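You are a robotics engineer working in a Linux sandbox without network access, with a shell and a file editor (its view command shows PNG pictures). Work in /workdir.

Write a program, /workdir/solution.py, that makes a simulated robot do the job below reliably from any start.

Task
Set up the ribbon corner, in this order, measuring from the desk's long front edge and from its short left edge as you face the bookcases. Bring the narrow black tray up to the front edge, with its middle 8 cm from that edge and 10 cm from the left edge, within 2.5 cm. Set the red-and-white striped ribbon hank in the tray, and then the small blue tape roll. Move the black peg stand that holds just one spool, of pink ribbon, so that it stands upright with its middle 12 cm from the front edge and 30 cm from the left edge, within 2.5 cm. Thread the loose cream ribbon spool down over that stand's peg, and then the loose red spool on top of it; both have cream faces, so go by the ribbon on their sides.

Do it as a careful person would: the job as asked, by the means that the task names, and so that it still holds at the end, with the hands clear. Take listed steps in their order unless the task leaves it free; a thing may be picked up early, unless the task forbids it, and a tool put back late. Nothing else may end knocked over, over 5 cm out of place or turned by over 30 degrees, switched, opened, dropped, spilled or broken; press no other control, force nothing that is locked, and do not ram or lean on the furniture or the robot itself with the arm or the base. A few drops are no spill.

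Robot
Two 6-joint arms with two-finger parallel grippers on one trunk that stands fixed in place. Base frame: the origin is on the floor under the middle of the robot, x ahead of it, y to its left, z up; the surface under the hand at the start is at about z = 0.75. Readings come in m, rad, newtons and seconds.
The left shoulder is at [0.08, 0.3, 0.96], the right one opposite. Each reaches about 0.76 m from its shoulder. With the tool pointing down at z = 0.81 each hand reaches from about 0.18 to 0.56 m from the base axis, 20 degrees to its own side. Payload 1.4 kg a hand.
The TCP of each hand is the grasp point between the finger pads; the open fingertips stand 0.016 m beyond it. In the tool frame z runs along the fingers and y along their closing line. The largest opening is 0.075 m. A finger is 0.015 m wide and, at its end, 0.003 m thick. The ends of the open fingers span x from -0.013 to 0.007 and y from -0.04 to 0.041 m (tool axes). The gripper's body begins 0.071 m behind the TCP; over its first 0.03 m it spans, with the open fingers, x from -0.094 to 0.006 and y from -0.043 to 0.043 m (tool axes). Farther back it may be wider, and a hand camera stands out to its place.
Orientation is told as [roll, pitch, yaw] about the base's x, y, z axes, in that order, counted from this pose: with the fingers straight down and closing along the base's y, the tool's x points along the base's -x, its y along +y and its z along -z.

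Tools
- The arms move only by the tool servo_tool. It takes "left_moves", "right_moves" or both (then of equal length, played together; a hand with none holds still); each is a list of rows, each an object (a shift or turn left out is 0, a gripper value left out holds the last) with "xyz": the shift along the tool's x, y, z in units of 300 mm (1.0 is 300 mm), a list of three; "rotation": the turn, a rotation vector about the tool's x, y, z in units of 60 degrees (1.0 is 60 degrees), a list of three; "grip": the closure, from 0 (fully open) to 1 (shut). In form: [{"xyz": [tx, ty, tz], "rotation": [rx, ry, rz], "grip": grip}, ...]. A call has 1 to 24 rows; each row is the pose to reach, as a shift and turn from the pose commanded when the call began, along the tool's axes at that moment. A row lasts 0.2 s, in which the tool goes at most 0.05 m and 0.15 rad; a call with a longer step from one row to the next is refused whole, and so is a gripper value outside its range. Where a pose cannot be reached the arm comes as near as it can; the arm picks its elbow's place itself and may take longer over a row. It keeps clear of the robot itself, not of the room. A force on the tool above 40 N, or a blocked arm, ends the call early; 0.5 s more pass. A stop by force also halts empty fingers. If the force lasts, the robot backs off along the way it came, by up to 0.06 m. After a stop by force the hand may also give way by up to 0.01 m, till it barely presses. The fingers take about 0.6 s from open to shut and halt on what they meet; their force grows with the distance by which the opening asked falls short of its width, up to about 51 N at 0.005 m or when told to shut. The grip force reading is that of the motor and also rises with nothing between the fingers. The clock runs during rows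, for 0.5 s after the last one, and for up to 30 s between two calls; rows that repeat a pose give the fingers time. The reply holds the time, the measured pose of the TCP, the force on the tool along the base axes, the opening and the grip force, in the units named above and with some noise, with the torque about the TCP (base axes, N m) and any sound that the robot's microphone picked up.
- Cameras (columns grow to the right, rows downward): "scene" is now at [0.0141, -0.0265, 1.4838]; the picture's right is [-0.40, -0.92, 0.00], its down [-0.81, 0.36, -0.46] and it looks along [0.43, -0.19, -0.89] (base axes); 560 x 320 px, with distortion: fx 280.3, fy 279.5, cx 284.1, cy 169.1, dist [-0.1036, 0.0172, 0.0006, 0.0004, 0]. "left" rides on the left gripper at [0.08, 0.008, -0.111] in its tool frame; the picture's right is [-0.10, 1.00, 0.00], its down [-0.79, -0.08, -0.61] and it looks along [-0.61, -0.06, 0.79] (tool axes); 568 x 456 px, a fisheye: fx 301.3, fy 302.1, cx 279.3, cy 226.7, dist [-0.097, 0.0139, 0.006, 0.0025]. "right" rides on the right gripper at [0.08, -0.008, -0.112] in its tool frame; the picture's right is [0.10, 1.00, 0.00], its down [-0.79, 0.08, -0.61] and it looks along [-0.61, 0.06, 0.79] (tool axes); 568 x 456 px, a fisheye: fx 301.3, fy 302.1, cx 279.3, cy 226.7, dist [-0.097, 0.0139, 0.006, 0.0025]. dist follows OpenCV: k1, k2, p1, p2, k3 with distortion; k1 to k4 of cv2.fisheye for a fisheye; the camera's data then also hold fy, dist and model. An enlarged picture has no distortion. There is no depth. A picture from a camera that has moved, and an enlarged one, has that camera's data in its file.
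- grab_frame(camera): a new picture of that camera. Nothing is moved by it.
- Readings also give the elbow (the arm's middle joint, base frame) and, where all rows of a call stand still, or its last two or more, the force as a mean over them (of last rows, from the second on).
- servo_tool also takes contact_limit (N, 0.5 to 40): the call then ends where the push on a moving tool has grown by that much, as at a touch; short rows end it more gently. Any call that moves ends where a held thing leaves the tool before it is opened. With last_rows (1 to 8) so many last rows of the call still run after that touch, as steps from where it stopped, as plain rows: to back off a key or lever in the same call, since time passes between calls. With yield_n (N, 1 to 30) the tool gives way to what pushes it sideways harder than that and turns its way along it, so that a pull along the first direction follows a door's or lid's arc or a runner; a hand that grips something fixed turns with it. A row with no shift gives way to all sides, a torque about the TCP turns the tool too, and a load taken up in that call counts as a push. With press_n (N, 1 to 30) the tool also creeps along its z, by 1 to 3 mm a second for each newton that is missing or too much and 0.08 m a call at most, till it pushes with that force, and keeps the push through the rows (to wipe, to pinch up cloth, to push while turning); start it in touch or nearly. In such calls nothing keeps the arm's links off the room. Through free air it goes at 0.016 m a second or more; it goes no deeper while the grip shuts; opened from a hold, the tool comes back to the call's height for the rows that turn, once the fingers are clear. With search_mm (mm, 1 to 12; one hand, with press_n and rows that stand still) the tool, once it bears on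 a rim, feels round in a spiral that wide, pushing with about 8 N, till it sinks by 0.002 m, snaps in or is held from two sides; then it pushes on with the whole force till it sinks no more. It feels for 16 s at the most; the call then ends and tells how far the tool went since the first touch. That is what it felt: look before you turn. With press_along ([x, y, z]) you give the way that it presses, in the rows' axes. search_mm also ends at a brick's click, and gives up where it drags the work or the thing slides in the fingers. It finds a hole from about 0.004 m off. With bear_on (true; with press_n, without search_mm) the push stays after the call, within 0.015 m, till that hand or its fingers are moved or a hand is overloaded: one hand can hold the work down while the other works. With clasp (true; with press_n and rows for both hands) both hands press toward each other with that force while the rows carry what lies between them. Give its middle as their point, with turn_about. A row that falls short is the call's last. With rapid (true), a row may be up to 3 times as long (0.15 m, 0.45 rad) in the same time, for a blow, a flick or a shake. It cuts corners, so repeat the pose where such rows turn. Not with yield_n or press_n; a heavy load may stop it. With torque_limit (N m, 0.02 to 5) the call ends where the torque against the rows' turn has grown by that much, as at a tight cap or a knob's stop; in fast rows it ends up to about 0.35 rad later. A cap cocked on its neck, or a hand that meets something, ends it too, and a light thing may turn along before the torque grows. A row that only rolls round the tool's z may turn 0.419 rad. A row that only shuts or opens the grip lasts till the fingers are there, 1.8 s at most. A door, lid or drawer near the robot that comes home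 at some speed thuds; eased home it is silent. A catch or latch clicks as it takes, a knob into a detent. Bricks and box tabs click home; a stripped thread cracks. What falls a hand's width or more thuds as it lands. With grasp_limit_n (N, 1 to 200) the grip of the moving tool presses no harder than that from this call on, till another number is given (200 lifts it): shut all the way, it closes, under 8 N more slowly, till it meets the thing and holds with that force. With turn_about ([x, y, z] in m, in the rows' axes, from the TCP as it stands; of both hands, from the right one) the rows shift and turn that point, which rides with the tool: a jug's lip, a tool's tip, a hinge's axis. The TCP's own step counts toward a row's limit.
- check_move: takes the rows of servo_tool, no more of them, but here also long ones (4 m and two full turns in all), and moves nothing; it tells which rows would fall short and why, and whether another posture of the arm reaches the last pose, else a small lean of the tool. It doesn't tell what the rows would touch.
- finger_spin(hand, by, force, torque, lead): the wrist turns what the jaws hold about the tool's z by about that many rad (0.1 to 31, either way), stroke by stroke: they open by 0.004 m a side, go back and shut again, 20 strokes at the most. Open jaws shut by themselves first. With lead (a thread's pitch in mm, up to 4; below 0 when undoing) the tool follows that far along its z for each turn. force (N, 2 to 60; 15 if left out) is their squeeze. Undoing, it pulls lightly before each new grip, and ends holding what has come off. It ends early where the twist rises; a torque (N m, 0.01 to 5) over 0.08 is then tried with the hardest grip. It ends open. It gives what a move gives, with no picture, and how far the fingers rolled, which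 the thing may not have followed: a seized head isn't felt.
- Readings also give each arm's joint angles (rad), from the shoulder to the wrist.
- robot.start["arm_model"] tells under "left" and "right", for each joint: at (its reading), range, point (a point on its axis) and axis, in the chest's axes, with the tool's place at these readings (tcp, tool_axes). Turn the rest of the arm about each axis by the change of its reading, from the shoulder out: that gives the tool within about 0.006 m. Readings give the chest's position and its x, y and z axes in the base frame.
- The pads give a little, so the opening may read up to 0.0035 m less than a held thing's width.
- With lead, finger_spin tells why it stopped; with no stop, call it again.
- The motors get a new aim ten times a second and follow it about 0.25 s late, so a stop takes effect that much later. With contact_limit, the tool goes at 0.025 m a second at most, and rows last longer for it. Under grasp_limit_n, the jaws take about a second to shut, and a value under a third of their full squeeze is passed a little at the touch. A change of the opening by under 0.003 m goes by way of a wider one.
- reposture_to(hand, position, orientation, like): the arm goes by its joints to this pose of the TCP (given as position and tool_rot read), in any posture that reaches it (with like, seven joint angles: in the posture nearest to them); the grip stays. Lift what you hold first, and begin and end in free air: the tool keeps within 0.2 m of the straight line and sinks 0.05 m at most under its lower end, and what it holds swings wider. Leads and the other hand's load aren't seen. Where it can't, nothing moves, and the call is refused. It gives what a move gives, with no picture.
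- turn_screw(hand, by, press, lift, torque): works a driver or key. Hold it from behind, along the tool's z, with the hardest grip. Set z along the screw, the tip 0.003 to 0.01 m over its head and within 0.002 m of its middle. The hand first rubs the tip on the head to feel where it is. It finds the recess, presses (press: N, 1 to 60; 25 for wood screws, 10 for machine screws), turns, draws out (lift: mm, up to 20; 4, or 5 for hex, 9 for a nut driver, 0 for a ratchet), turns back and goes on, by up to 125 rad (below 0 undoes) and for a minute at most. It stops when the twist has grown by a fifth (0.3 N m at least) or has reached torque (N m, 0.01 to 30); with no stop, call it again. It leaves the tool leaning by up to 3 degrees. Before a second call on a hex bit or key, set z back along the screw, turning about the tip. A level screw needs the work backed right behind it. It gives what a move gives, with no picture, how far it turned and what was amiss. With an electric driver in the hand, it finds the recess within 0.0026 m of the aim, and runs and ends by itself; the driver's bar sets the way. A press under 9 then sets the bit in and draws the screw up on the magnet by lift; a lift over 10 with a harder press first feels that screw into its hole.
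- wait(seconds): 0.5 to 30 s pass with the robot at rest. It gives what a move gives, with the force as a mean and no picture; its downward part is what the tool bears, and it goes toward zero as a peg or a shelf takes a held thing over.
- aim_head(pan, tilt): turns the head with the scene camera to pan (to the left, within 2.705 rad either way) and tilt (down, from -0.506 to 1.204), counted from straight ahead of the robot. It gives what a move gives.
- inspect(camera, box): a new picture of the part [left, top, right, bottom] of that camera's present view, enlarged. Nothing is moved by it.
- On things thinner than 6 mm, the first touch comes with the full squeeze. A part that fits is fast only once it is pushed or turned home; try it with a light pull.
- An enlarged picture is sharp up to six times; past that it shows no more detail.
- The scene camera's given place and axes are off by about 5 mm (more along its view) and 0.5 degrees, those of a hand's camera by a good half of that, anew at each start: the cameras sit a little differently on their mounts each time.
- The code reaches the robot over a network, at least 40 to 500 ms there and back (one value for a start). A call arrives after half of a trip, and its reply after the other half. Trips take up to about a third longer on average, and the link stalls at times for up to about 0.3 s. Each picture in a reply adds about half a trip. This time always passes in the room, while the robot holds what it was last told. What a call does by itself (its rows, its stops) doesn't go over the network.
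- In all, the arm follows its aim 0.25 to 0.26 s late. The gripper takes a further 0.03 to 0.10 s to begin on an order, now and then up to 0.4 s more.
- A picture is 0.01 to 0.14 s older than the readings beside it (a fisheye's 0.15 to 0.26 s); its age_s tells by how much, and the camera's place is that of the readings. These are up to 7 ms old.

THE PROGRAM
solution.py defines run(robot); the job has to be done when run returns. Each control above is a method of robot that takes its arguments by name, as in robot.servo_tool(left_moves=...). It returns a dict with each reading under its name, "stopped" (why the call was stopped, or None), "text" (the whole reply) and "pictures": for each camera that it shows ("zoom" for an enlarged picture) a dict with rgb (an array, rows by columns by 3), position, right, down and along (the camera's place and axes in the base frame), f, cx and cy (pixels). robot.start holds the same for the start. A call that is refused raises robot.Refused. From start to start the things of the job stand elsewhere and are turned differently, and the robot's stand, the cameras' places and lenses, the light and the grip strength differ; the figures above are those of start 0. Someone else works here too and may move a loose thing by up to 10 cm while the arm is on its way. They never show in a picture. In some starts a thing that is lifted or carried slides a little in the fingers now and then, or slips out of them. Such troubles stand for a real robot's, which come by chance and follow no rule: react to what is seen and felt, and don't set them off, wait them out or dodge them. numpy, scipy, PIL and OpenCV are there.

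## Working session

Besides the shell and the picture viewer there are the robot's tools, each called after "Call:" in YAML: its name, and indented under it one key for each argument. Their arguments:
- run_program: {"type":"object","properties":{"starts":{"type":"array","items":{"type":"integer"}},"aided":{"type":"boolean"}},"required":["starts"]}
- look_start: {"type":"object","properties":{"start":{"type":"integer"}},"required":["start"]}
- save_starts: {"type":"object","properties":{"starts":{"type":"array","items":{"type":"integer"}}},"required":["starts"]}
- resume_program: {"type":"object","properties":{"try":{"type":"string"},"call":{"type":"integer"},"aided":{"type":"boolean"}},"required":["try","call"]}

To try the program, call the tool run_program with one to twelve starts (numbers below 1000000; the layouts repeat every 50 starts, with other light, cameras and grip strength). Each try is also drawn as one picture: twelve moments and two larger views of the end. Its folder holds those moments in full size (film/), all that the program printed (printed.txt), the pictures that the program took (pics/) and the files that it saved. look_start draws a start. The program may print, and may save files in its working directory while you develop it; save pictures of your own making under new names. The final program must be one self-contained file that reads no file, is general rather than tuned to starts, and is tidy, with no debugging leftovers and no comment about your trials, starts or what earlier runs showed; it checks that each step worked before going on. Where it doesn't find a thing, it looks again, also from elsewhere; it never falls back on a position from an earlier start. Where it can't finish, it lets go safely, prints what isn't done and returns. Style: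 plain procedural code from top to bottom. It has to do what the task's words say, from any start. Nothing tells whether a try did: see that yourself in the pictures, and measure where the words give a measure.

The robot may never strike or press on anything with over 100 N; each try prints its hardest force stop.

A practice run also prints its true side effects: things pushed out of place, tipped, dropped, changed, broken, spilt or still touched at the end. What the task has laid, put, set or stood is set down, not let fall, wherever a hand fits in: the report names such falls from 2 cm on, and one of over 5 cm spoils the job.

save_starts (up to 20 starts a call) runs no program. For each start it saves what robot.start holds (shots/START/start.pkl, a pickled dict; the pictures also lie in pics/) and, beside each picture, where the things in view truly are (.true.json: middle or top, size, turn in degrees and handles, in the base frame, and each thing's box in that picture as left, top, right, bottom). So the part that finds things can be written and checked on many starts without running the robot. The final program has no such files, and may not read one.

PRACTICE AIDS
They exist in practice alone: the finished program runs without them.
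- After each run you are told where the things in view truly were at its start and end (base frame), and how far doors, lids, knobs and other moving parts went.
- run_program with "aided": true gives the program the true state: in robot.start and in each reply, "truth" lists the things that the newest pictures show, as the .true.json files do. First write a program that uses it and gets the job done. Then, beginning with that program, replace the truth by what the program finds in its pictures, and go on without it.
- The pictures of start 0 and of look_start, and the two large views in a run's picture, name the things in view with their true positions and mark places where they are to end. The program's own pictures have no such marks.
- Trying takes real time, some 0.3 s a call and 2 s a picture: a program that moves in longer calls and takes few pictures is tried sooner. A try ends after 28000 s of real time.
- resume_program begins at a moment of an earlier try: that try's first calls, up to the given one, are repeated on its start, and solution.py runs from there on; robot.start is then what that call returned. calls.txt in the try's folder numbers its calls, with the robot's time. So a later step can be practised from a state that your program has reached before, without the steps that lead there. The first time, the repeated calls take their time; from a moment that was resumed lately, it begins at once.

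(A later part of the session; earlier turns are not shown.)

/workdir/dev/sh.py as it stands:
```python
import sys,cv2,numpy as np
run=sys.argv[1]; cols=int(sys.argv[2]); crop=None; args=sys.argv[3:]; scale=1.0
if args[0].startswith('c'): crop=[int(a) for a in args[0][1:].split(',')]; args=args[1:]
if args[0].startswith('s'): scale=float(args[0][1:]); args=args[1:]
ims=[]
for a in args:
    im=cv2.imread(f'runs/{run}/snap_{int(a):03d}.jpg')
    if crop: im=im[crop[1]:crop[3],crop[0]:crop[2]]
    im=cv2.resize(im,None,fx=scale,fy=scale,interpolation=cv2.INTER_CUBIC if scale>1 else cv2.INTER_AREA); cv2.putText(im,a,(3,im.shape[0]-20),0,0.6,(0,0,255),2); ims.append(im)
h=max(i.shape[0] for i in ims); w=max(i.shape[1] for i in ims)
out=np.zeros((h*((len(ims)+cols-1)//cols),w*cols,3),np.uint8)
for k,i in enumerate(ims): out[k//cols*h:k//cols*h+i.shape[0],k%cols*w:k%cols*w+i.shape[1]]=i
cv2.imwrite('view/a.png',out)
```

Call:
resume_program:
  try: "018_start0"
  call: 312

```text
start 0: the program ran to its end; ended at 694 s after 201 calls; force stops 0; side effects: none; picture: runs/020_start0/film.png
truly, at the start (base frame, m): ribbon tray middle [0.437, 0.101, 0.758], turned 0.0 degrees; white packing desk middle [0.755, -0.95, 0.375], turned -90.0 degrees; striped ribbon hank middle [0.577, 0.169, 0.757], turned 132.0 degrees; ribbon tray top [0.437, 0.101, 0.754], turned 0.0 degrees; washi tape roll middle [0.48, -0.032, 0.758], turned 129.0 degrees; tall ribbon stand middle [0.563, -0.115, 0.82], turned -112.0 degrees; ribbon spool middle [0.507, -0.239, 0.762], turned -133.0 degrees; ribbon spool middle [0.401, -0.202, 0.762], turned 84.0 degrees; sheet of tissue paper middle [0.405, -0.44, 0.75], its own corners [[0.305, -0.315, 0.75], [0.305,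 -0.565, 0.75], [0.505, -0.565, 0.75], [0.505, -0.315, 0.75]], 100% lying open; ribbon spool middle [0.563, -0.115, 0.77], turned -112.0 degrees; flat yellow parcel middle [0.703, -0.478, 0.757], turned -32.0 degrees; flat pink parcel middle [0.708, -0.484, 0.764], turned -31.0 degrees; bubble wrap sheet middle [0.699, -0.495, 0.752], turned -90.0 degrees; small filled mailer middle [0.748, -0.477, 0.833], turned -90.0 degrees; crumpled filled mailer middle [0.826, -0.288, 0.85], turned -90.0 degrees
truly, at the end (base frame, m): ribbon tray middle [0.357, 0.098, 0.758], turned -1.0 degrees; white packing desk middle [0.755, -0.95, 0.375], turned -90.0 degrees; striped ribbon hank middle [0.356, 0.054, 0.761], turned 179.0 degrees; ribbon tray top [0.357, 0.098, 0.754], turned -1.0 degrees; washi tape roll middle [0.357, 0.099, 0.762], turned 130.0 degrees; tall ribbon stand middle [0.401, -0.1, 0.82], turned -111.0 degrees; ribbon spool middle [0.401, -0.1, 0.793], turned -133.0 degrees; ribbon spool middle [0.4, -0.101, 0.816], turned 85.0 degrees; sheet of tissue paper middle [0.405, -0.44, 0.75], its own corners [[0.305, -0.315, 0.75], [0.305, -0.565, 0.75], [0.505, -0.565, 0.75], [0.505, -0.315, 0.75]], 100% lying open; ribbon spool middle [0.401, -0.1, 0.77], turned -111.0 degrees; flat yellow parcel middle [0.703, -0.478, 0.757], turned -32.0 degrees; flat pink parcel middle [0.708, -0.484, 0.764], turned -31.0 degrees; bubble wrap sheet middle [0.699, -0.495, 0.752], turned -90.0 degrees; small filled mailer middle [0.748, -0.477, 0.833], turned -90.0 degrees
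The ribbon corner is set up.
```

```bash
cd /workdir; grep -v "tilt \[.*rows\|  = \|rel \|look left\|look right\|mount\|snap" runs/020_start0/dev_log.txt | cut -c1-150 | head -150;  python3 dev/sh.py 020_start0 3 c120,300,460,568 s1.7 $(grep "snap .* spool 0" runs/020_start0/dev_log.txt | grep -v "red spool\|cream spool" | awk 'NR%2==1 {print $3}' | sed -n '1p;3p;5p;9p;11p;13p')
```

```text
 440.1 desk raw [0.2929 0.1997] -0.004 closer (array([0.3907, 0.1986]), np.float64(-0.009))
 440.1   redness 0.790428102016449
 440.1   redness -0.02674771100282669
 440.1 STEP cream spool
 440.1  plan cream spool: cost 2.97 right pick [ 0.514 -0.242  0.77  -1.309 -0.28   0.   ] place [ 0.409 -0.103  0.801 -1.309 -0.28   0.   ] width 0.0
 440.1  travel left to [ 0.369  0.015  0.992 -1.309  0.785  0.   ] z=0.992 stops=2 cost=0.42
 452.7  travel right to [ 0.514 -0.242  0.83  -1.309 -0.28   0.   ] z=0.921 stops=2 cost=0.26
 466.9   settle right n=1 miss=[-0.1 -0.7 -0.7] twist=0.2
 466.9   over rim: miss [-1.1 -0.6  0.4]
 469.3   lower right miss=[-0.6 -0.1 -0.2] F=[-0.3, 0.3, 1.9]
 471.0   lower right miss=[-0.2  0.5 -0. ] F=[-0.5, -0.1, 1.4]
 471.0   settle right n=0 miss=[-0.2  0.5 -1. ] twist=0.1
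 471.0   at grip: seen=True miss [-1.2  0.4  0.5]
 473.5   shut: 0.0668 force 30.1
 475.2    in hand cream spool: [1.2 0.  0.1] rot [ 0.  -0.1  0. ] at [-2.2  0.1  8.4]
 475.2  travel right to [ 0.409 -0.102  0.932 -1.309 -0.283  0.   ] z=0.932 stops=2 cost=0.17
 482.7    left: on stand [ -1.3  -0.8 164. ] axis [-0.1  0.8] stand [ 0.4102 -0.1029  0.7495] shares 0.83 0.88
 482.7    scene: on stand [ -1.2  -4.9 164.2] axis [0.2 0.5] stand [ 0.4119 -0.1031  0.7446] shares 0.78 1.00
 482.7   spool at [ -0.19  -5.15 162.28] (scene z 162.7) force [0.4, 0.0, 1.0]
 485.5   settle right n=1 miss=[-0.8  0.2 -0.1] twist=0.1
 485.5    left: on stand [ -0.7   4.4 149.8] axis [-0.1  0.6] stand [ 0.4103 -0.1028  0.7495] shares 0.85 0.89
 485.5    scene: on stand [ -2.9   1.1 153.1] axis [0.8 0.4] stand [ 0.4119 -0.1031  0.7446] shares 0.92 1.00
 485.5   spool at [  0.45   0.11 147.81] (scene z 147.8) force [0.5, -0.3, 1.4]
 490.7   settle right n=3 miss=[ 0.  -0.2  0.6] twist=0.2
 490.7    left: on stand [ -1.6   4.5 144.5] axis [0.  0.5] stand [ 0.4103 -0.1027  0.7495] shares 0.86 0.89
 490.7    scene: on stand [ -4.7   1.7 149. ] axis [1.2 0.2] stand [ 0.4119 -0.1031  0.7446] shares 0.93 1.00
 490.7   spool at [ -0.59   0.54 142.58] (scene z 142.5) force [2.2, 0.1, -0.5]
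 497.2   settle right n=4 miss=[-2.  -0.4 -0.4] twist=0.7
 497.2    left: on stand [  0.9   5.7 147.2] axis [-0.6  0.2] stand [ 0.4103 -0.1027  0.7495] shares 0.89 0.88
 497.2    scene: on stand [ -2.1   2.4 151.5] axis [0.5 0. ] stand [ 0.4119 -0.1031  0.7446] shares 0.91 1.00
 497.2   spool at [  2.04   1.29 145.13] (scene z 145.1) force [-1.0, -0.5, 0.2]
 503.7   settle right n=4 miss=[-1.3 -0.8 -0. ] twist=0.4
 503.7    left: on stand [ -0.1   5.1 145.8] axis [-0.9  0.2] stand [ 0.4104 -0.1028  0.7495] shares 0.90 0.88
 503.7    scene: on stand [ -2.8   1.9 149.8] axis [ 0.2 -0. ] stand [ 0.4119 -0.1031  0.7446] shares 0.92 1.00
 503.7   spool at [  1.02   0.81 143.69] (scene z 143.7) force [1.5, 0.3, -0.2]
 510.1   settle right n=4 miss=[-0.2  0.3 -0.2] twist=0.0
 510.1    left: on stand [ -1.    4.2 146.5] axis [-0.9  0.1] stand [ 0.4105 -0.1028  0.7495] shares 0.86 0.93
 510.1    scene: on stand [ -3.7   0.8 150.4] axis [ 0.2 -0. ] stand [ 0.4119 -0.1031  0.7446] shares 0.94 1.00
 510.1   spool at [  0.14  -0.24 144.38] (scene z 144.3) force [-1.0, 0.2, -0.3]
 513.1   lower right miss=[-1.7 -1.1 -7.4] F=[2.2, -0.1, 4.5]
 513.1    left: on stand [  0.5   5.1 142.8] axis [-1.3 -0.3] stand [ 0.4106 -0.1024  0.7495] shares 0.88 0.88
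 513.1    scene: on stand [ -2.3   1.6 147. ] axis [-0.1 -0.4] stand [ 0.4119 -0.1027  0.7446] shares 0.92 1.00
 513.1   spool at [  1.77   0.51 140.56] (scene z 140.5) force [2.2, -0.1, 4.5]
 516.1    left: on stand [ -1.1   4.5 146.4] axis [-0.7 -0.1] stand [ 0.4105 -0.1023  0.7495] shares 0.86 0.90
 516.1    scene: on stand [ -3.8   1.2 150.6] axis [ 0.3 -0.3] stand [ 0.4119 -0.1028  0.7446] shares 0.94 1.00
 516.1   spool at [  0.06   0.14 144.34] (scene z 144.5) force [0.7, 0.4, -2.1]
 518.7   settle right n=1 miss=[0.2 0.2 0.7] twist=0.1
 518.7    left: on stand [ -1.4   4.5 149.5] axis [-0.8 -0. ] stand [ 0.4106 -0.1026  0.7495] shares 0.86 0.91
 518.7    scene: on stand [ -4.3   1.  153.7] axis [ 0.4 -0.2] stand [ 0.4119 -0.1028  0.7446] shares 0.93 1.00
 518.7   spool at [ -0.25  -0.09 147.41] (scene z 147.2) force [-0.4, 0.8, -2.7]
 525.3   settle right n=4 miss=[-1.6  0.   0.5] twist=0.3
 525.3    left: on stand [  0.3   4.6 145.6] axis [-1.  0.] stand [ 0.4106 -0.1025  0.7495] shares 0.90 0.89
 525.3    scene: on stand [ -2.5   1.1 149.6] axis [ 0.1 -0.2] stand [ 0.4119 -0.1029  0.7446] shares 0.94 1.00
 525.3   spool at [  1.51  -0.05 143.42] (scene z 143.3) force [2.4, 1.0, -1.4]
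 530.4   settle right n=3 miss=[0.1 0.1 0.3] twist=0.2
 530.4    left: on stand [ -1.1   4.  146.2] axis [-1. -0.] stand [ 0.4106 -0.1025  0.7495] shares 0.86 0.90
 530.4    scene: on stand [ -4.    0.6 150.4] axis [ 0.1 -0.2] stand [ 0.4119 -0.1028  0.7446] shares 0.96 1.00
 530.4   spool at [  0.09  -0.51 144.07] (scene z 143.9) force [-4.0, -1.0, -0.4]
 533.4   lower right miss=[-1.8 -1.1 -7.5] F=[0.3, -0.6, 3.9]
 533.4    left: on stand [  1.    5.  142.9] axis [-1.5 -0.3] stand [ 0.4108 -0.1023  0.7495] shares 0.88 0.92
 533.4    scene: on stand [ -2.1   1.5 147.3] axis [-0.3 -0.5] stand [ 0.4119 -0.1027  0.7446] shares 0.93 1.00
 533.4   spool at [  2.25   0.33 140.66] (scene z 140.3) force [0.3, -0.6, 3.9]
 536.4    left: on stand [ -2.8   4.2 144.8] axis [-0.6 -0.2] stand [ 0.4107 -0.1024  0.7495] shares 0.86 0.91
 536.4    scene: on stand [ -6.    0.9 149.5] axis [ 0.5 -0.5] stand [ 0.4119 -0.1027  0.7446] shares 0.93 1.00
 536.4   spool at [ -1.63  -0.29 142.62] (scene z 142.5) force [-0.1, -0.5, -2.7]
 542.9   settle right n=4 miss=[-0.2 -0.5 -0.1] twist=0.3
 542.9    left: on stand [ -0.2   4.3 150.9] axis [-0.8  0. ] stand [ 0.4107 -0.1023  0.7495] shares 0.88 0.90
 542.9    scene: on stand [ -3.3   0.8 155.3] axis [ 0.5 -0.1] stand [ 0.4119 -0.1027  0.7446] shares 0.96 1.00
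 542.9   spool at [  1.08  -0.42 148.78] (scene z 148.4) force [1.9, 0.7, 1.3]
 549.4   settle right n=4 miss=[1.7 0.2 0.2] twist=0.4
 549.4    left: on stand [ -3.    3.9 145.5] axis [-0.4  0.1] stand [ 0.4107 -0.1024  0.7495] shares 0.88 0.92
 549.4    scene: on stand [ -6.5   0.6 150.3] axis [ 0.9 -0.1] stand [ 0.4119 -0.1027  0.7446] shares 0.92 1.00
 549.4   spool at [ -1.85  -0.7  143.28] (scene z 142.9) force [0.9, -0.3, -1.9]
 552.0   settle right n=1 miss=[-0.3 -0.3  0.1] twist=0.0
 552.0    left: on stand [ -1.    5.2 146.5] axis [-0.5  0.1] stand [ 0.4107 -0.1023  0.7495] shares 0.88 0.91
 552.0    scene: on stand [ -3.9   1.6 150.7] axis [ 0.7 -0.1] stand [ 0.4119 -0.1027  0.7446] shares 0.95 1.00
 552.0   spool at [  0.26   0.44 144.28] (scene z 144.0) force [-4.9, -1.8, -1.1]
 555.0   lower right miss=[-2.4 -2.  -7.7] F=[3.2, 0.4, 4.9]
 555.0    left: on stand [  0.7   6.5 143. ] axis [-1.  -0.6] stand [ 0.411  -0.102   0.7495] shares 0.89 0.89
 555.0    scene: on stand [ -2.2   2.8 147.1] axis [ 0.2 -0.8] stand [ 0.412  -0.1021  0.7446] shares 0.93 1.00
 555.0   spool at [  2.01   1.64 140.64] (scene z 140.5) force [3.2, 0.4, 4.9]
 558.0    left: on stand [ -1.    5.9 146.4] axis [-0.3 -0.3] stand [ 0.4108 -0.1018  0.7495] shares 0.88 0.89
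 558.0    scene: on stand [ -3.7   2.4 150.4] axis [ 0.8 -0.5] stand [ 0.412  -0.1024  0.7446] shares 0.92 1.00
 558.0   spool at [  0.18   1.3  144.22] (scene z 144.2) force [-1.4, 0.8, -2.0]
 560.6   settle right n=1 miss=[-0.4 -0.2  0.3] twist=0.3
 560.6    left: on stand [ -0.8   5.1 149.9] axis [-0.4 -0. ] stand [ 0.4108 -0.1019  0.7495] shares 0.85 0.89
 560.6    scene: on stand [ -3.9   1.6 154.3] axis [ 0.8 -0.3] stand [ 0.412  -0.1024  0.7446] shares 0.91 1.00
 560.6   spool at [  0.4    0.46 147.81] (scene z 147.5) force [0.2, -0.2, -2.2]
 563.2   settle right n=1 miss=[-0.2 -0.2 -0.6] twist=0.2
 563.2    left: on stand [ -1.4   4.9 146.9] axis [-0.5 -0.1] stand [ 0.4108 -0.102   0.7495] shares 0.87 0.90
 563.2    scene: on stand [ -4.4   1.5 151.1] axis [ 0.6 -0.3] stand [ 0.412  -0.1024  0.7446] shares 0.95 1.00
 563.2   spool at [ -0.22   0.29 144.68] (scene z 144.4) force [2.3, 0.6, 0.0]
 566.2   lower right miss=[ 0.1  0.1 -2.8] F=[-1.5, -0.4, 1.5]
 566.2    left: on stand [ -1.3   4.7 138.2] axis [-1.  -0.2] stand [ 0.4107 -0.1017  0.7495] shares 0.84 0.90
 566.2    scene: on stand [ -4.6   1.4 142.6] axis [ 0.3 -0.4] stand [ 0.412  -0.1024  0.7446] shares 0.90 1.00
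 566.2   spool at [ -0.11   0.22 135.88] (scene z 135.5) force [-1.5, -0.4, 1.5]
 569.0   settle right n=1 miss=[0.  0.1 0.7] twist=0.1
 570.5   settle right n=1 miss=[-0.9 -0.1 -0.3] twist=0.1
 572.0   settle right n=1 miss=[ 0.3 -0.2 -0.8] twist=0.1
 573.5   settle right n=1 miss=[-0.3  0.   0.1] twist=0.1
 575.0   settle right n=1 miss=[ 0.6 -0.  -0.3] twist=0.0
 576.5   settle right n=1 miss=[-0.9 -0.2  0.4] twist=0.0
 582.2  travel left to [ 0.33  0.43  0.92 -0.   -0.    0.  ] z=0.990 stops=2 cost=0.41
 588.7  travel right to [ 0.33 -0.43  0.92 -0.   -0.    0.  ] z=0.920 stops=2 cost=0.31
 593.0 STEP red spool
 593.0  plan red spool: cost 3.02 right pick [ 0.408 -0.204  0.77  -1.309 -0.35   0.   ] place [ 0.409 -0.102  0.824 -1.309 -0.35   0.   ] width 0.068
 593.0  travel left to [ 0.369  0.016  0.992 -1.309  0.785  0.   ] z=0.992 stops=2 cost=0.42
 602.4  travel right to [ 0.408 -0.204  0.83  -1.309 -0.35   0.   ] z=0.921 stops=2 cost=0.24
 615.9   settle right n=1 miss=[-0.3  0.1  0. ] twist=0.1
 615.9   over rim: miss [-0.4  0.  -0.1]
 618.2   lower right miss=[ 1.  -0.5  0.2] F=[0.2, -0.7, 2.4]
 619.9   lower right miss=[ 3.  -0.2  1.7] F=[-2.4, 1.0, 1.6]
 621.3   settle right n=1 miss=[-1.7  0.1 -0.1] twist=0.4
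 621.3   at grip: seen=True miss [-0.2 -1.2 -0.3]
 623.4   shut: 0.0665 force 34.2
 625.1    in hand red spool: [ 1.2  0.  -0. ] rot [ 0.  -0.2 -0. ] at [-1.1  0.2  8.4]
 625.1  travel right to [ 0.41  -0.103  0.932 -1.309 -0.35   0.   ] z=0.932 stops=2 cost=0.10
 630.8    left: on stand [ -0.8   2.6 164.2] axis [-0.4  2.6] stand [ 0.4106 -0.1022  0.7485] shares 0.70 0.95
 630.8    scene: on stand [ -0.7  -5.1 164.4] axis [-0.7  1.2] stand [ 0.4125 -0.1025  0.7433] shares 0.87 1.00
 630.8   spool at [  1.39  -5.74 161.08] (scene z 161.2) force [-4.5, -0.7, -0.5]
 634.9   settle right n=2 miss=[0.4 0.1 1.4] twist=0.7
 634.9    left: on stand [ -2.7   7.6 149.4] axis [0.8 0.8] stand [ 0.4106 -0.1022  0.7485] shares 0.67 0.97
 634.9    scene: on stand [ -3.    0.7 150.6] axis [ 0.5 -0.5] stand [ 0.4125 -0.1025  0.7433] shares 0.85 1.00
 634.9   spool at [ -0.76   0.07 146.1 ] (scene z 147.0) force [-3.1, -0.5, -1.4]
 641.3   settle right n=4 miss=[-0.8 -0.5 -1. ] twist=0.0
 641.3    left: on stand [ -1.4   8.5 148.1] axis [0.9 0.7] stand [ 0.4107 -0.1021  0.7485] shares 0.70 0.97
 641.3    scene: on stand [ -2.4   1.6 150.1] axis [ 0.7 -0.6] stand [ 0.4125 -0.1025  0.7433] shares 0.88 1.00
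 641.3   spool at [  0.61   0.79 144.62] (scene z 145.4) force [-3.7, -0.6, -1.2]
 647.8   settle right n=4 miss=[-0.4  0.4 -0.5] twist=0.1
 647.8    left: on stand [ -2.1   8.  147.5] axis [0.8 0.8] stand [ 0.4107 -0.1019  0.7485] shares 0.70 0.98
 647.8    scene: on stand [ -3.2   1.6 149.9] axis [ 0.6 -0.7] stand [ 0.4125 -0.1025  0.7433] shares 0.87 1.00
 647.8   spool at [ -0.21   0.75 144.3 ] (scene z 145.2) force [0.7, 0.4, -1.6]
 654.3   settle right n=4 miss=[-0.9 -0.5  0.6] twist=0.2
 654.3    left: on stand [ -1.5   9.1 147.1] axis [0.9 0.5] stand [ 0.4108 -0.1019  0.7485] shares 0.74 0.97
 654.3    scene: on stand [ -2.2   1.6 148.7] axis [ 0.4 -0.7] stand [ 0.4125 -0.1025  0.7433] shares 0.88 1.00
 654.3   spool at [  0.65   0.87 143.42] (scene z 144.3) force [3.4, 0.9, -0.4]
 660.8   settle right n=4 miss=[-0.3 -0.3  0.3] twist=0.2
 660.8    left: on stand [ -1.8   8.6 147.9] axis [0.9 0.4] stand [ 0.4107 -0.1019  0.7485] shares 0.76 0.95
 660.8    scene: on stand [ -2.2   0.9 149.1] axis [ 0.3 -0.6] stand [ 0.4125 -0.1025  0.7433] shares 0.87 1.00
 660.8   spool at [  0.45   0.15 144.09] (scene z 144.9) force [-0.2, 0.4, 0.5]
 663.8   lower right miss=[ 0.3  0.2 -0.2] F=[0.1, 0.2, 0.5]
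 663.8    left: on stand [ -2.3   6.5 136.2] axis [0.5 0.8] stand [ 0.4107 -0.1018  0.7485] shares 0.66 0.98
 663.8    scene: on stand [ -3.6   0.7 138.6] axis [ 0.5 -0.6] stand [ 0.4125 -0.1025  0.7433] shares 0.85 1.00
 663.8   spool at [ -0.58  -0.19 132.96] (scene z 133.7) force [0.1, 0.2, 0.5]
 666.6   settle right n=1 miss=[0.6 0.2 0.1] twist=0.2
 668.1   settle right n=1 miss=[-0.  -0.2 -0.7] twist=0.1
 669.6   settle right n=1 miss=[-0.5 -0.3  0.7] twist=0.1
 671.1   settle right n=1 miss=[-0.2 -0.3 -0.4] twist=0.1
 672.6   settle right n=1 miss=[0.8 0.4 2. ] twist=0.4
 674.1   settle right n=1 miss=[ 0.6 -0.3 -1.1] twist=0.2
```

View /workdir/view/a.png

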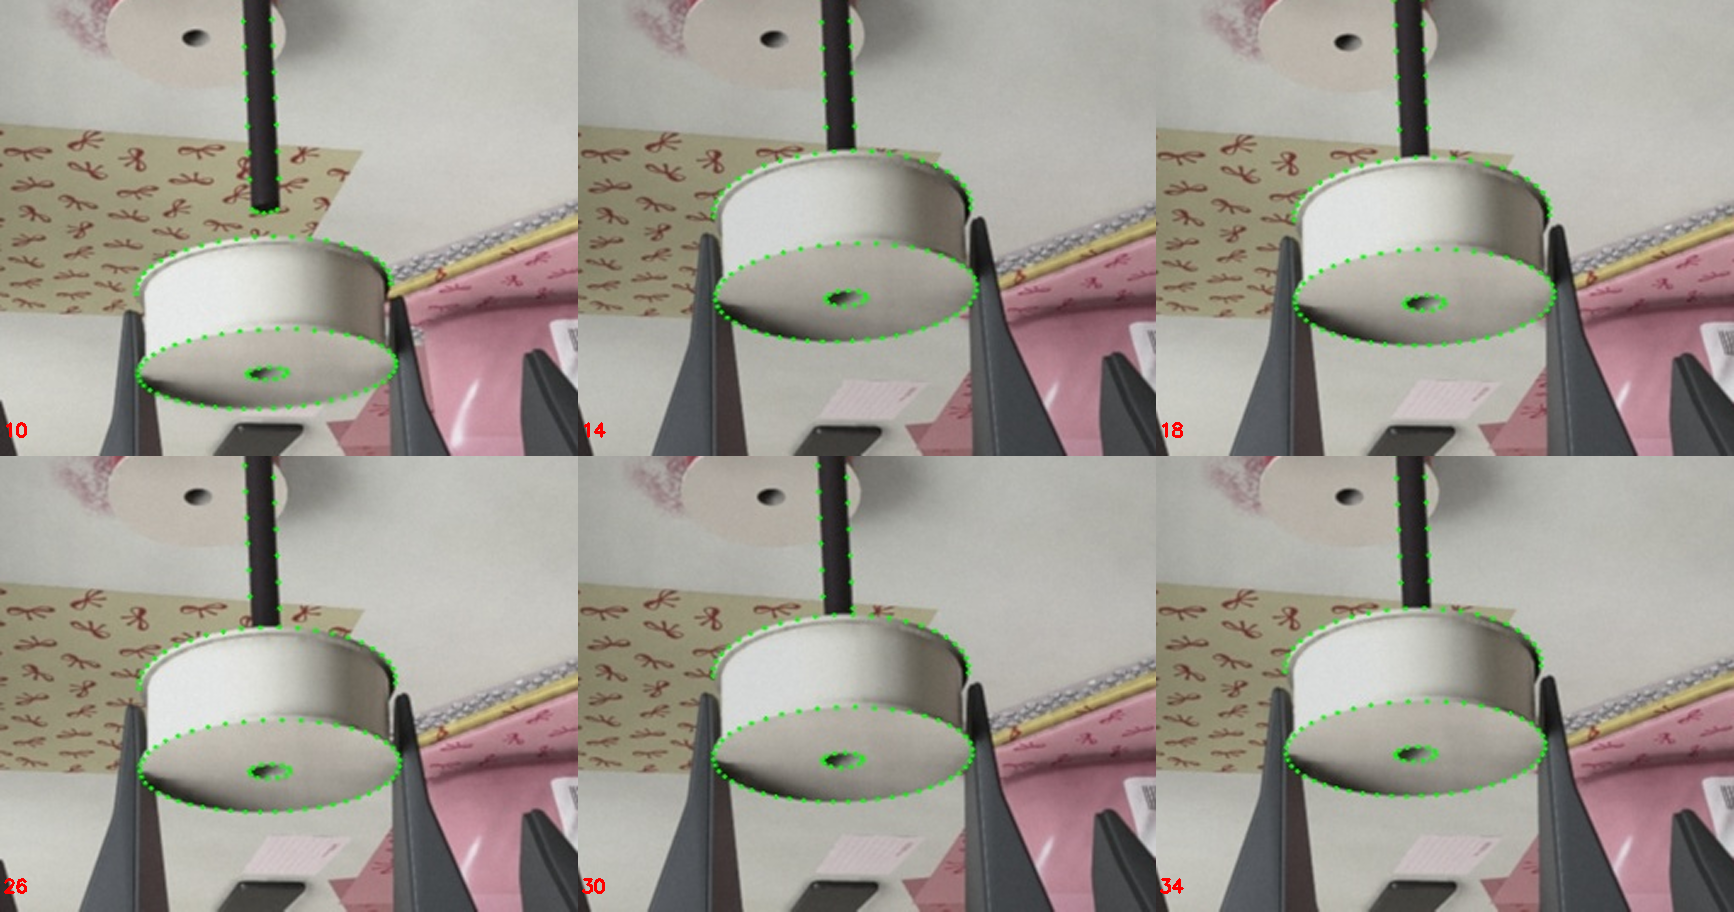

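```bash
cd /workdir && wc -l dev/p*.py dev/devlog.py && cat dev/p8_task.py
```

```text
  166 dev/p1_geom.py
  237 dev/p2_fit.py
  157 dev/p3_find.py
  129 dev/p4_arm.py
  162 dev/p5_move.py
  247 dev/p6_look.py
  101 dev/p7_plan.py
  372 dev/p8_task.py
   27 dev/devlog.py
 1598 total
# ---------------------------------------------------------------- taking and setting down

def find_again(cell, side, name):
    """Looks whether a thing still lies about where it was."""
    before = cell["things"][name]
    if not look(cell, side, name) and not look(cell, side, name):
        raise Setback(f"the {name} is not where it was")
    after = cell["things"][name]
    if norm(after[:3, 3] - before[:3, 3]) > 0.03 or abs(yaw_of(after @ inverse(before))) > 0.3:
        raise Setback(f"the {name} has been moved")


def check_hold(cell, plan):
    opening = opening_of(cell, plan["side"])
    if not max(plan["width"] - 0.006, 0.0004) < opening < plan["width"] + 0.005:
        raise Setback(f"the {plan['name']} is not well between the fingers")


def pick_up(cell, plan):
    name, side, things = plan["name"], plan["side"], cell["things"]
    depth = max(part[:, 2].max() for part in thing_parts(name)) - apply(plan["tool"], finger_parts(0)[0])[:, 2].min()

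    def over_thing(height):
        return shifted(things[name] @ plan["tool"], UP * height)

    def miss(height):
        return (inverse(tool_pose(cell, side)) @ over_thing(height))[:3, 3]

    travel(cell, side, over_thing(depth + 0.04))
    find_again(cell, side, name)
    move_to(cell, side, over_thing(depth + 0.015), 0.015)
    find_again(cell, side, name)
    set_opening(cell, side, plan["opening"])
    for _ in range(8):
        settle(cell, side, over_thing(depth + 0.005), 0.0012)
        find_again(cell, side, name)
        note(f"  over rim: miss {np.round(miss(depth + 0.005) * 1e3, 1)}")  #DEV
        if abs(miss(depth + 0.005)[1]) > (plan["opening"] - plan["width"]) / 6 or norm(miss(depth + 0.005)) > 0.004:
            continue
        if lower(cell, side, over_thing(depth - 0.005)) and lower(cell, side, over_thing(0.001)):
            settle(cell, side, over_thing(0.0), 0.002, 2)
            seen = look(cell, side, name, closely=True)
            note(f"  at grip: seen={seen} miss {np.round(miss(0.0) * 1e3, 1)}")  #DEV
            if seen and norm(miss(0.0)) < 0.005:
                break
        move_to(cell, side, shifted(tool_pose(cell, side), UP * depth), 0.015)
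    else:
        raise Setback(f"the fingers do not get round the {name}")
    set_opening(cell, side, 0.0)
    note(f"  shut: {opening_of(cell, side)} force {cell['reply'][side + '_gripper_force']}")  #DEV
    check_hold(cell, plan)
    tool = tool_pose(cell, side)
    in_hand = slide_between_pads(inverse(plan["tool"]), inverse(tool) @ things[name]) @ inverse(plan["tool"])
    cell[side]["load"] = {carried: in_hand @ inverse(things[name]) @ things[carried] for carried in [name, *riders_on(cell, name)]}
    cell[side]["taken from"] = tool @ in_hand
    move_to(cell, side, shifted(tool, UP * 0.02), 0.01)
    check_hold(cell, plan)
    look_at_load(cell, side)


def release(cell, side, gap):
    cell[side]["load"] = {}
    set_opening(cell, side, opening_of(cell, side) + gap)


def withdraw(cell, side, height=0.035):
    move_to(cell, side, shifted(tool_pose(cell, side), UP * height), 0.01)
    set_opening(cell, side, WIDE_OPEN)


def set_down(cell, plan):
    """Sets the load on the desk."""
    name, side = plan["name"], plan["side"]

    def over_goal(height):
        return shifted(plan["goal"] @ inverse(cell[side]["load"][name]), UP * height)

    travel(cell, side, over_goal(0.02))
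    check_hold(cell, plan)
    look(cell, side)
    look_at_load(cell, side)
    settle(cell, side, over_goal(0.007), 0.002, 3)
    look(cell, side)
    settle(cell, side, over_goal(0.0), 0.002, 2)
    check_hold(cell, plan)
    riders = {rider: inverse(cell["things"][name]) @ cell["things"][rider] for rider in list(cell[side]["load"])[1:]}
    release(cell, side, 0.016)
    record(cell, name, cell["things"][name])
    cell["things"].update({rider: cell["things"][name] @ pose for rider, pose in riders.items()})
    withdraw(cell, side, 0.05 if name == "stand" else 0.03)


def set_in_tray(cell, plan):
    """Lines the load up over its compartment by the hand's camera and lowers it in.

    That camera judges distance least well: where the rim holds the load up, its height corrects the distance.
    """
    name, side, things = plan["name"], plan["side"], cell["things"]
    in_tray = inverse(things["tray"]) @ plan["goal"]
    to_camera = apply(in_tray @ plan["tool"], cell[side]["lens"]["position"]) - in_tray[:3, 3]
    rim = TRAY_SIZE[2] - TRAY_FLOOR

    def over_goal(height):
        return shifted(things["tray"] @ aim @ inverse(cell[side]["load"][name]), UP * height)

    def measure():
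        check_hold(cell, plan)
        find_again(cell, side, "tray")
        offset = (inverse(things["tray"]) @ things[name] - aim)[:3, 3]
        note(f"  over compartment: {np.round(offset * 1e3, 1)}")  #DEV
        return offset

    aim = in_tray
    travel(cell, side, over_goal(rim + 0.018))
    measure()
    for shift in (0.0, 0.0, 0.0016, -0.0016, 0.0032, -0.0032):
        aim = shifted(in_tray, unit(to_camera * [1, 1, 0]) * shift)
        for attempt in range(4):
            settle(cell, side, over_goal(rim + 0.004), 0.0006)
            if attempt == 0:
                look_at_load(cell, side)
            if norm(measure()[:2]) < 0.0008:
                break
        if lower(cell, side, over_goal(rim - 0.005)):
            lower(cell, side, over_goal(0.002))
        height = measure()[2]
        if height < 0.6 * rim:
            release(cell, side, 0.005)
            record(cell, name, things[name])
            withdraw(cell, side)
            look(cell, side, name)
            return
        in_tray = shifted(in_tray, to_camera / to_camera[2] * np.clip(height - rim, -0.002, 0.004))
        move_to(cell, side, shifted(tool_pose(cell, side), UP * 0.005), 0.005)
    raise Setback(f"the {name} does not go into the tray")


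def compartments(cell, name):
    tray = cell["things"]["tray"]
    pitch = (TRAY_SIZE[1] / 2 - TRAY_WALL + TRAY_DIVIDER) / 2
    poses = [tray @ upright([0, y, TRAY_FLOOR + REST_HEIGHT[name] - REST_HEIGHT["tray"]]) for y in (-pitch, 0, pitch)]
    taken = [cell["things"][rider] for rider in riders_on(cell, "tray") if rider != name]
    return [goal for pose in poses if all(norm((pose - rider)[:2, 3]) > 0.035 for rider in taken)
            for goal in turned_goals(name, pose)]


def compartment_cost(cell, side, tool, width):
    """Rules out the grips that leave the fingers no room beside what they hold."""
    closing = np.abs(tool[:3, 1] @ cell["things"]["tray"][:3, :2])
    return 0.0 if np.all(closing * (width + 0.009) + closing[::-1] * 0.016 < [0.05, 0.0405]) else np.inf


# ---------------------------------------------------------------- threading a spool

def seat_pose(cell, name):
    below = sum(rider != name for rider in riders_on(cell, "stand"))
    return shifted(cell["things"]["stand"], UP * (STACK_BASE + (below + 0.5) * SPOOL_HEIGHT))


def threading_cost(cell, side, tool, width):
    """The gripper has to lean away from the peg, and best does so square to the head camera's view."""
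    lean, ahead = unit(-tool[:2, 2]), unit((tool[:3, 3] - cell["scene lens"]["position"])[:2])
    return 2 * (lean @ ahead) ** 2 if tool[2, 0] > 0.25 and lean[1] * np.sign(SHOULDERS[side][1]) > 0.8 else np.inf


def peg_picture(cell, camera, stand):
    return take_picture(cell, camera, apply(stand, np.vstack([ring(0.045, 0.0), ring(0.045, STAND_HEIGHT + 0.055)])))


def watch_peg(cell, plan):
    """Brings the free hand's camera to where it will look in between the holding fingers.

    Returns how that camera and the head's each see the stand.
    """
    side, things = other(plan["side"]), cell["things"]
    yaw = hand_numbers(plan["goal"] @ plan["tool"])[3]
    options = []
    for pitch, distance in product(np.radians([45, 35]), (0.26, 0.24)):
        pose = hand_pose(np.zeros(3), yaw, pitch)
        eye = apply(things["stand"], UP * STAND_HEIGHT) + distance * (turn(UP * yaw) @ [-1, 0, 0.48])
        pose = shifted(pose, eye - apply(pose, cell[side]["lens"]["position"]))
        options.append((posture_cost(cell, side, pose, WIDE_OPEN, [], 0.0), pose))
    cost, pose = min(options, key=lambda option: option[0])
    if cost == np.inf:
        raise Setback("the peg cannot be watched from the side")
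    travel(cell, side, pose)
    find_again(cell, side, "stand")
    shape, watches = partial(bare_stand_edges, threaded=len(riders_on(cell, "stand"))), []
    for camera in (side, "scene"):
        view = peg_picture(cell, camera, things["stand"])
        stand = match(view, "stand", [things["stand"]], 0.02, things, tilt=0.03, height=0.01)[0]
        stand, share, _ = fit(view, shape, stand, 0.002, 0.02, 0.005, spin=0.001)
        snap(view, "stand", stand, f"peg {share:.2f}", shape)  #DEV
        if share < GOOD_SHARE["stand"]:
            raise Setback("the peg is not in clear sight")
        watches.append({"camera": camera, "shape": shape, "stand": stand, "bias": stand @ inverse(things["stand"]), "reach": 0.02})
    return watches


def sight_spool(cell, name, watch):
    """Fits the held spool and the stand in one camera's picture.

    Returns the camera's place, the line of sight to the hole's lower mouth and the spool's axis, all
    counted from the stand's foot and peg; or None.
    """
    view = peg_picture(cell, watch["camera"], watch["stand"])
    spool_view = view if watch["camera"] == "scene" else dict(view, hidden=np.zeros_like(view["hidden"]))
    spool = slide_to_match(spool_view, whole_spool_edges, [watch["bias"] @ cell["things"][name]], watch["reach"])
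    spool, spool_share, _ = fit(spool_view, whole_spool_edges, spool, 0.003, 0.03, depth=0.005, spin=0.001)
    snap(spool_view, "spool", spool, f"spool {spool_share:.2f}", whole_spool_edges)  #DEV
    hide(view, [apply(spool, part) for part in thing_parts(name)])
    stand, stand_share, _ = fit(view, watch["shape"], watch["stand"], 0.004, 0.002, 0.0002, spin=0.001)
    snap(view, "stand", stand, f"peg {stand_share:.2f}", watch["shape"])  #DEV
    if min(spool_share, stand_share) < 0.5:
        watch["reach"] = 0.02
        return None
    watch.update(stand=frame(watch["stand"][:3, :3], stand[:3, 3]), bias=spool @ inverse(cell["things"][name]), reach=0.006)
    from_stand = inverse(frame(turn_onto(UP, stand[:3, 2]), stand[:3, 3]))
    eye, mouth = apply(from_stand, [view["position"], apply(spool, -UP * SPOOL_HEIGHT / 2)])
    note(f"   {watch['camera']}: on stand {np.round(mouth * 1e3, 1)} axis {np.round(np.degrees(from_stand[:3, :3] @ spool[:3, 2])[:2], 1)} stand {np.round(stand[:3, 3], 4)} shares {spool_share:.2f} {stand_share:.2f}")  #DEV
    return eye, mouth - eye, from_stand[:3, :3] @ spool[:3, 2]


def measure_spool(cell, plan, watches):
    """Where the spool's hole is, counted from the stand's foot, and the turn that sets the spool square to the peg."""
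    for _ in range(3):
        check_hold(cell, plan)
        sights = [sight_spool(cell, plan["name"], watch) for watch in watches]
        if all(sight is not None for sight in sights):
            eyes, lines, axes = np.swapaxes(sights, 0, 1)
            ways = np.linalg.solve((lines[:, :2] * [[1], [-1]]).T, (eyes[1] - eyes[0])[:2])
            mouth = eyes[0] + ways[0] * lines[0]
            note(f"  spool at {np.round(mouth * 1e3, 2)} (scene z {1e3 * (eyes[1] + ways[1] * lines[1])[2]:.1f}) force {cell['reply'][plan['side'] + '_wrist_force']}")  #DEV
            return mouth, turn_vector(turn_onto(axes.mean(0), UP))
        look_at_load(cell, plan["side"])
    raise Setback("the spool and the peg are not both in sight")


def thread(cell, plan, watches):
    """Lines the held spool up with the peg as two cameras see them, and lowers it to its seat."""
    name, side, things = plan["name"], plan["side"], cell["things"]
    seat = seat_pose(cell, name)[2, 3] - SPOOL_HEIGHT / 2 - DESK_Z

    def on_axis(height):
        pivot = apply(things[name], -UP * SPOOL_HEIGHT / 2)
        rotation = turn(levelling * (norm(levelling) > 0.025))
        return frame(rotation, pivot - rotation @ pivot + UP * height - mouth) @ tool_pose(cell, side)

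    travel(cell, side, shifted(plan["goal"], UP * (STAND_HEIGHT - seat + 0.022)) @ inverse(cell[side]["load"][name]))
    mouth, levelling = measure_spool(cell, plan, watches)
    for _ in range(5):
        for attempt in range(6):
            settle(cell, side, on_axis(STAND_HEIGHT + (0.004 if attempt else 0.008)), 0.0005 if attempt else 0.001, 4)
            mouth, levelling = measure_spool(cell, plan, watches)
            if attempt and norm(mouth[:2]) < 0.0007:
                break
        lower(cell, side, on_axis(STAND_HEIGHT - 0.007))
        mouth, levelling = measure_spool(cell, plan, watches)
        if mouth[2] < STAND_HEIGHT - 0.003 and norm(mouth[:2]) < 0.0025:
            break
        move_to(cell, side, shifted(tool_pose(cell, side), UP * 0.012), 0.005)
        mouth, levelling = measure_spool(cell, plan, watches)
    else:
        raise Setback(f"the {name} does not go onto the peg")
    for target in [on_axis(height) for height in np.linspace(mouth[2], seat + 0.001, 7)[1:]]:
        if settle(cell, side, target, 0.002, 2)[2] < -0.006:
            raise Setback(f"the {name} sticks on the peg")
    release(cell, side, 0.02)
    things[name] = seat_pose(cell, name)
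    tool = tool_pose(cell, side)
    move_to(cell, side, shifted(tool, -0.05 * tool[:3, 2]), 0.008)
    move_to(cell, side, shifted(tool, -0.12 * tool[:3, 2]), 0.02)


# ---------------------------------------------------------------- the job

def is_done(cell, name):
    things = cell["things"]
    if name not in things:
        return False
    if name in GOALS:
        return norm((things[name] - goal_pose(cell, name))[:2, 3]) < 0.012
    return name in riders_on(cell, "tray") if name in ("hank", "roll") else is_threaded(things, name)


def set_aside(cell, name):
    plan = plan_transfer(cell, name, free_spots(cell, name))
    if plan:
        pick_up(cell, plan)
        set_down(cell, plan)
    return plan is not None


def do_step(cell, name):
    """Brings a thing to its place, or does what has to be done before that can be."""
    things = cell["things"]
    if name not in things:
        raise Setback(f"the {name} was not found")
    loose = [thing for thing in things if thing != name and not is_done(cell, thing)]
    if name in GOALS:
        outline = apply(goal_pose(cell, name), np.vstack(thing_parts(name)))
        for thing in loose:
            if distance_to(thing, things[thing], outline) < 0.007 and set_aside(cell, thing):
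                return
        plan, finish = plan_transfer(cell, name, turned_goals(name, goal_pose(cell, name))), set_down
    elif name in ("hank", "roll"):
        plan, finish = plan_transfer(cell, name, compartments(cell, name), compartment_cost, "tray"), set_in_tray
    else:
        plan = plan_transfer(cell, name, turned_goals(name, seat_pose(cell, name)), threading_cost, None, STAND_HEIGHT - 0.01)
        finish = plan and partial(thread, watches=watch_peg(cell, plan))
    if plan:
        pick_up(cell, plan)
        finish(cell, plan)
    elif not set_aside(cell, name):
        neighbours = sorted(loose, key=lambda thing: norm((things[thing] - things[name])[:2, 3]) - 0.1 * (thing == "stand"))
        if not any(set_aside(cell, thing) for thing in neighbours[:2]):
            raise Setback(f"no hand can take the {name}")


def let_go(cell):
    """Puts back what a hand still holds, and lifts both hands clear."""
    for side in SHOULDERS:
        arm = cell[side]
        try:
            if arm["load"] and opening_of(cell, side) > 0.001:
                tool = arm["taken from"] @ inverse(next(iter(arm["load"].values())))
                travel(cell, side, shifted(tool, UP * 0.02))
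                settle(cell, side, shifted(tool, UP * 0.001), 0.002, 2)
        except (Setback, cell["robot"].Refused) as trouble:
            print(f"While putting a thing back: {trouble}")
        try:
            if arm["load"] or opening_of(cell, side) < WIDE_OPEN - 0.003:
                release(cell, side, 0.008)
                withdraw(cell, side)
        except (Setback, cell["robot"].Refused) as trouble:
            print(f"While letting go: {trouble}")


def new_cell(robot):
    """All that the program knows: the last readings, the desk, the things, and each arm's state."""
    start = robot.start
    cell = {"robot": robot, "reply": start, "desk": None, "parcels": None, "things": {}}
    for side in SHOULDERS:
        reading = read_pose(start, side)
        cell[side] = {"errors": np.zeros(9), "spread": np.diag([0.04] * 6 + [0.008, 0.008, 0.002]) ** 2,
                      "joints": joints_for(side, reading)[0], "lead": np.zeros(6),
                      "mount": np.eye(4), "mount share": 0.6, "has looked": False, "load": {}, "taken from": None,
                      "lens": moved_view(start["pictures"][side], inverse(reading))}
    return cell


def run(robot):
    if "left" not in robot.start.get("pictures", {}): robot.start["pictures"] = {side: robot.grab_frame(camera=side)["pictures"][side] for side in SHOULDERS}  #DEV
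    cell = new_cell(robot)
    _DEV["cell"] = cell  #DEV
    for rounds_left in range(ROUNDS, -1, -1):
        try:
            if cell["desk"] is None:
                get_bearings(cell)
            survey(cell)
            to_do = [name for name in NAMES if not is_done(cell, name)]
            if not to_do:
                print("The ribbon corner is set up.")
                return
            if rounds_left:
                note(f"STEP {to_do[0]}")  #DEV
                do_step(cell, to_do[0])
        except (Setback, robot.Refused) as trouble:
            print(f"Trying again: {trouble}")
            note(f"SETBACK {trouble}")  #DEV
            let_go(cell)
    print("Not done:", ", ".join(name for name in NAMES if not is_done(cell, name)))
```

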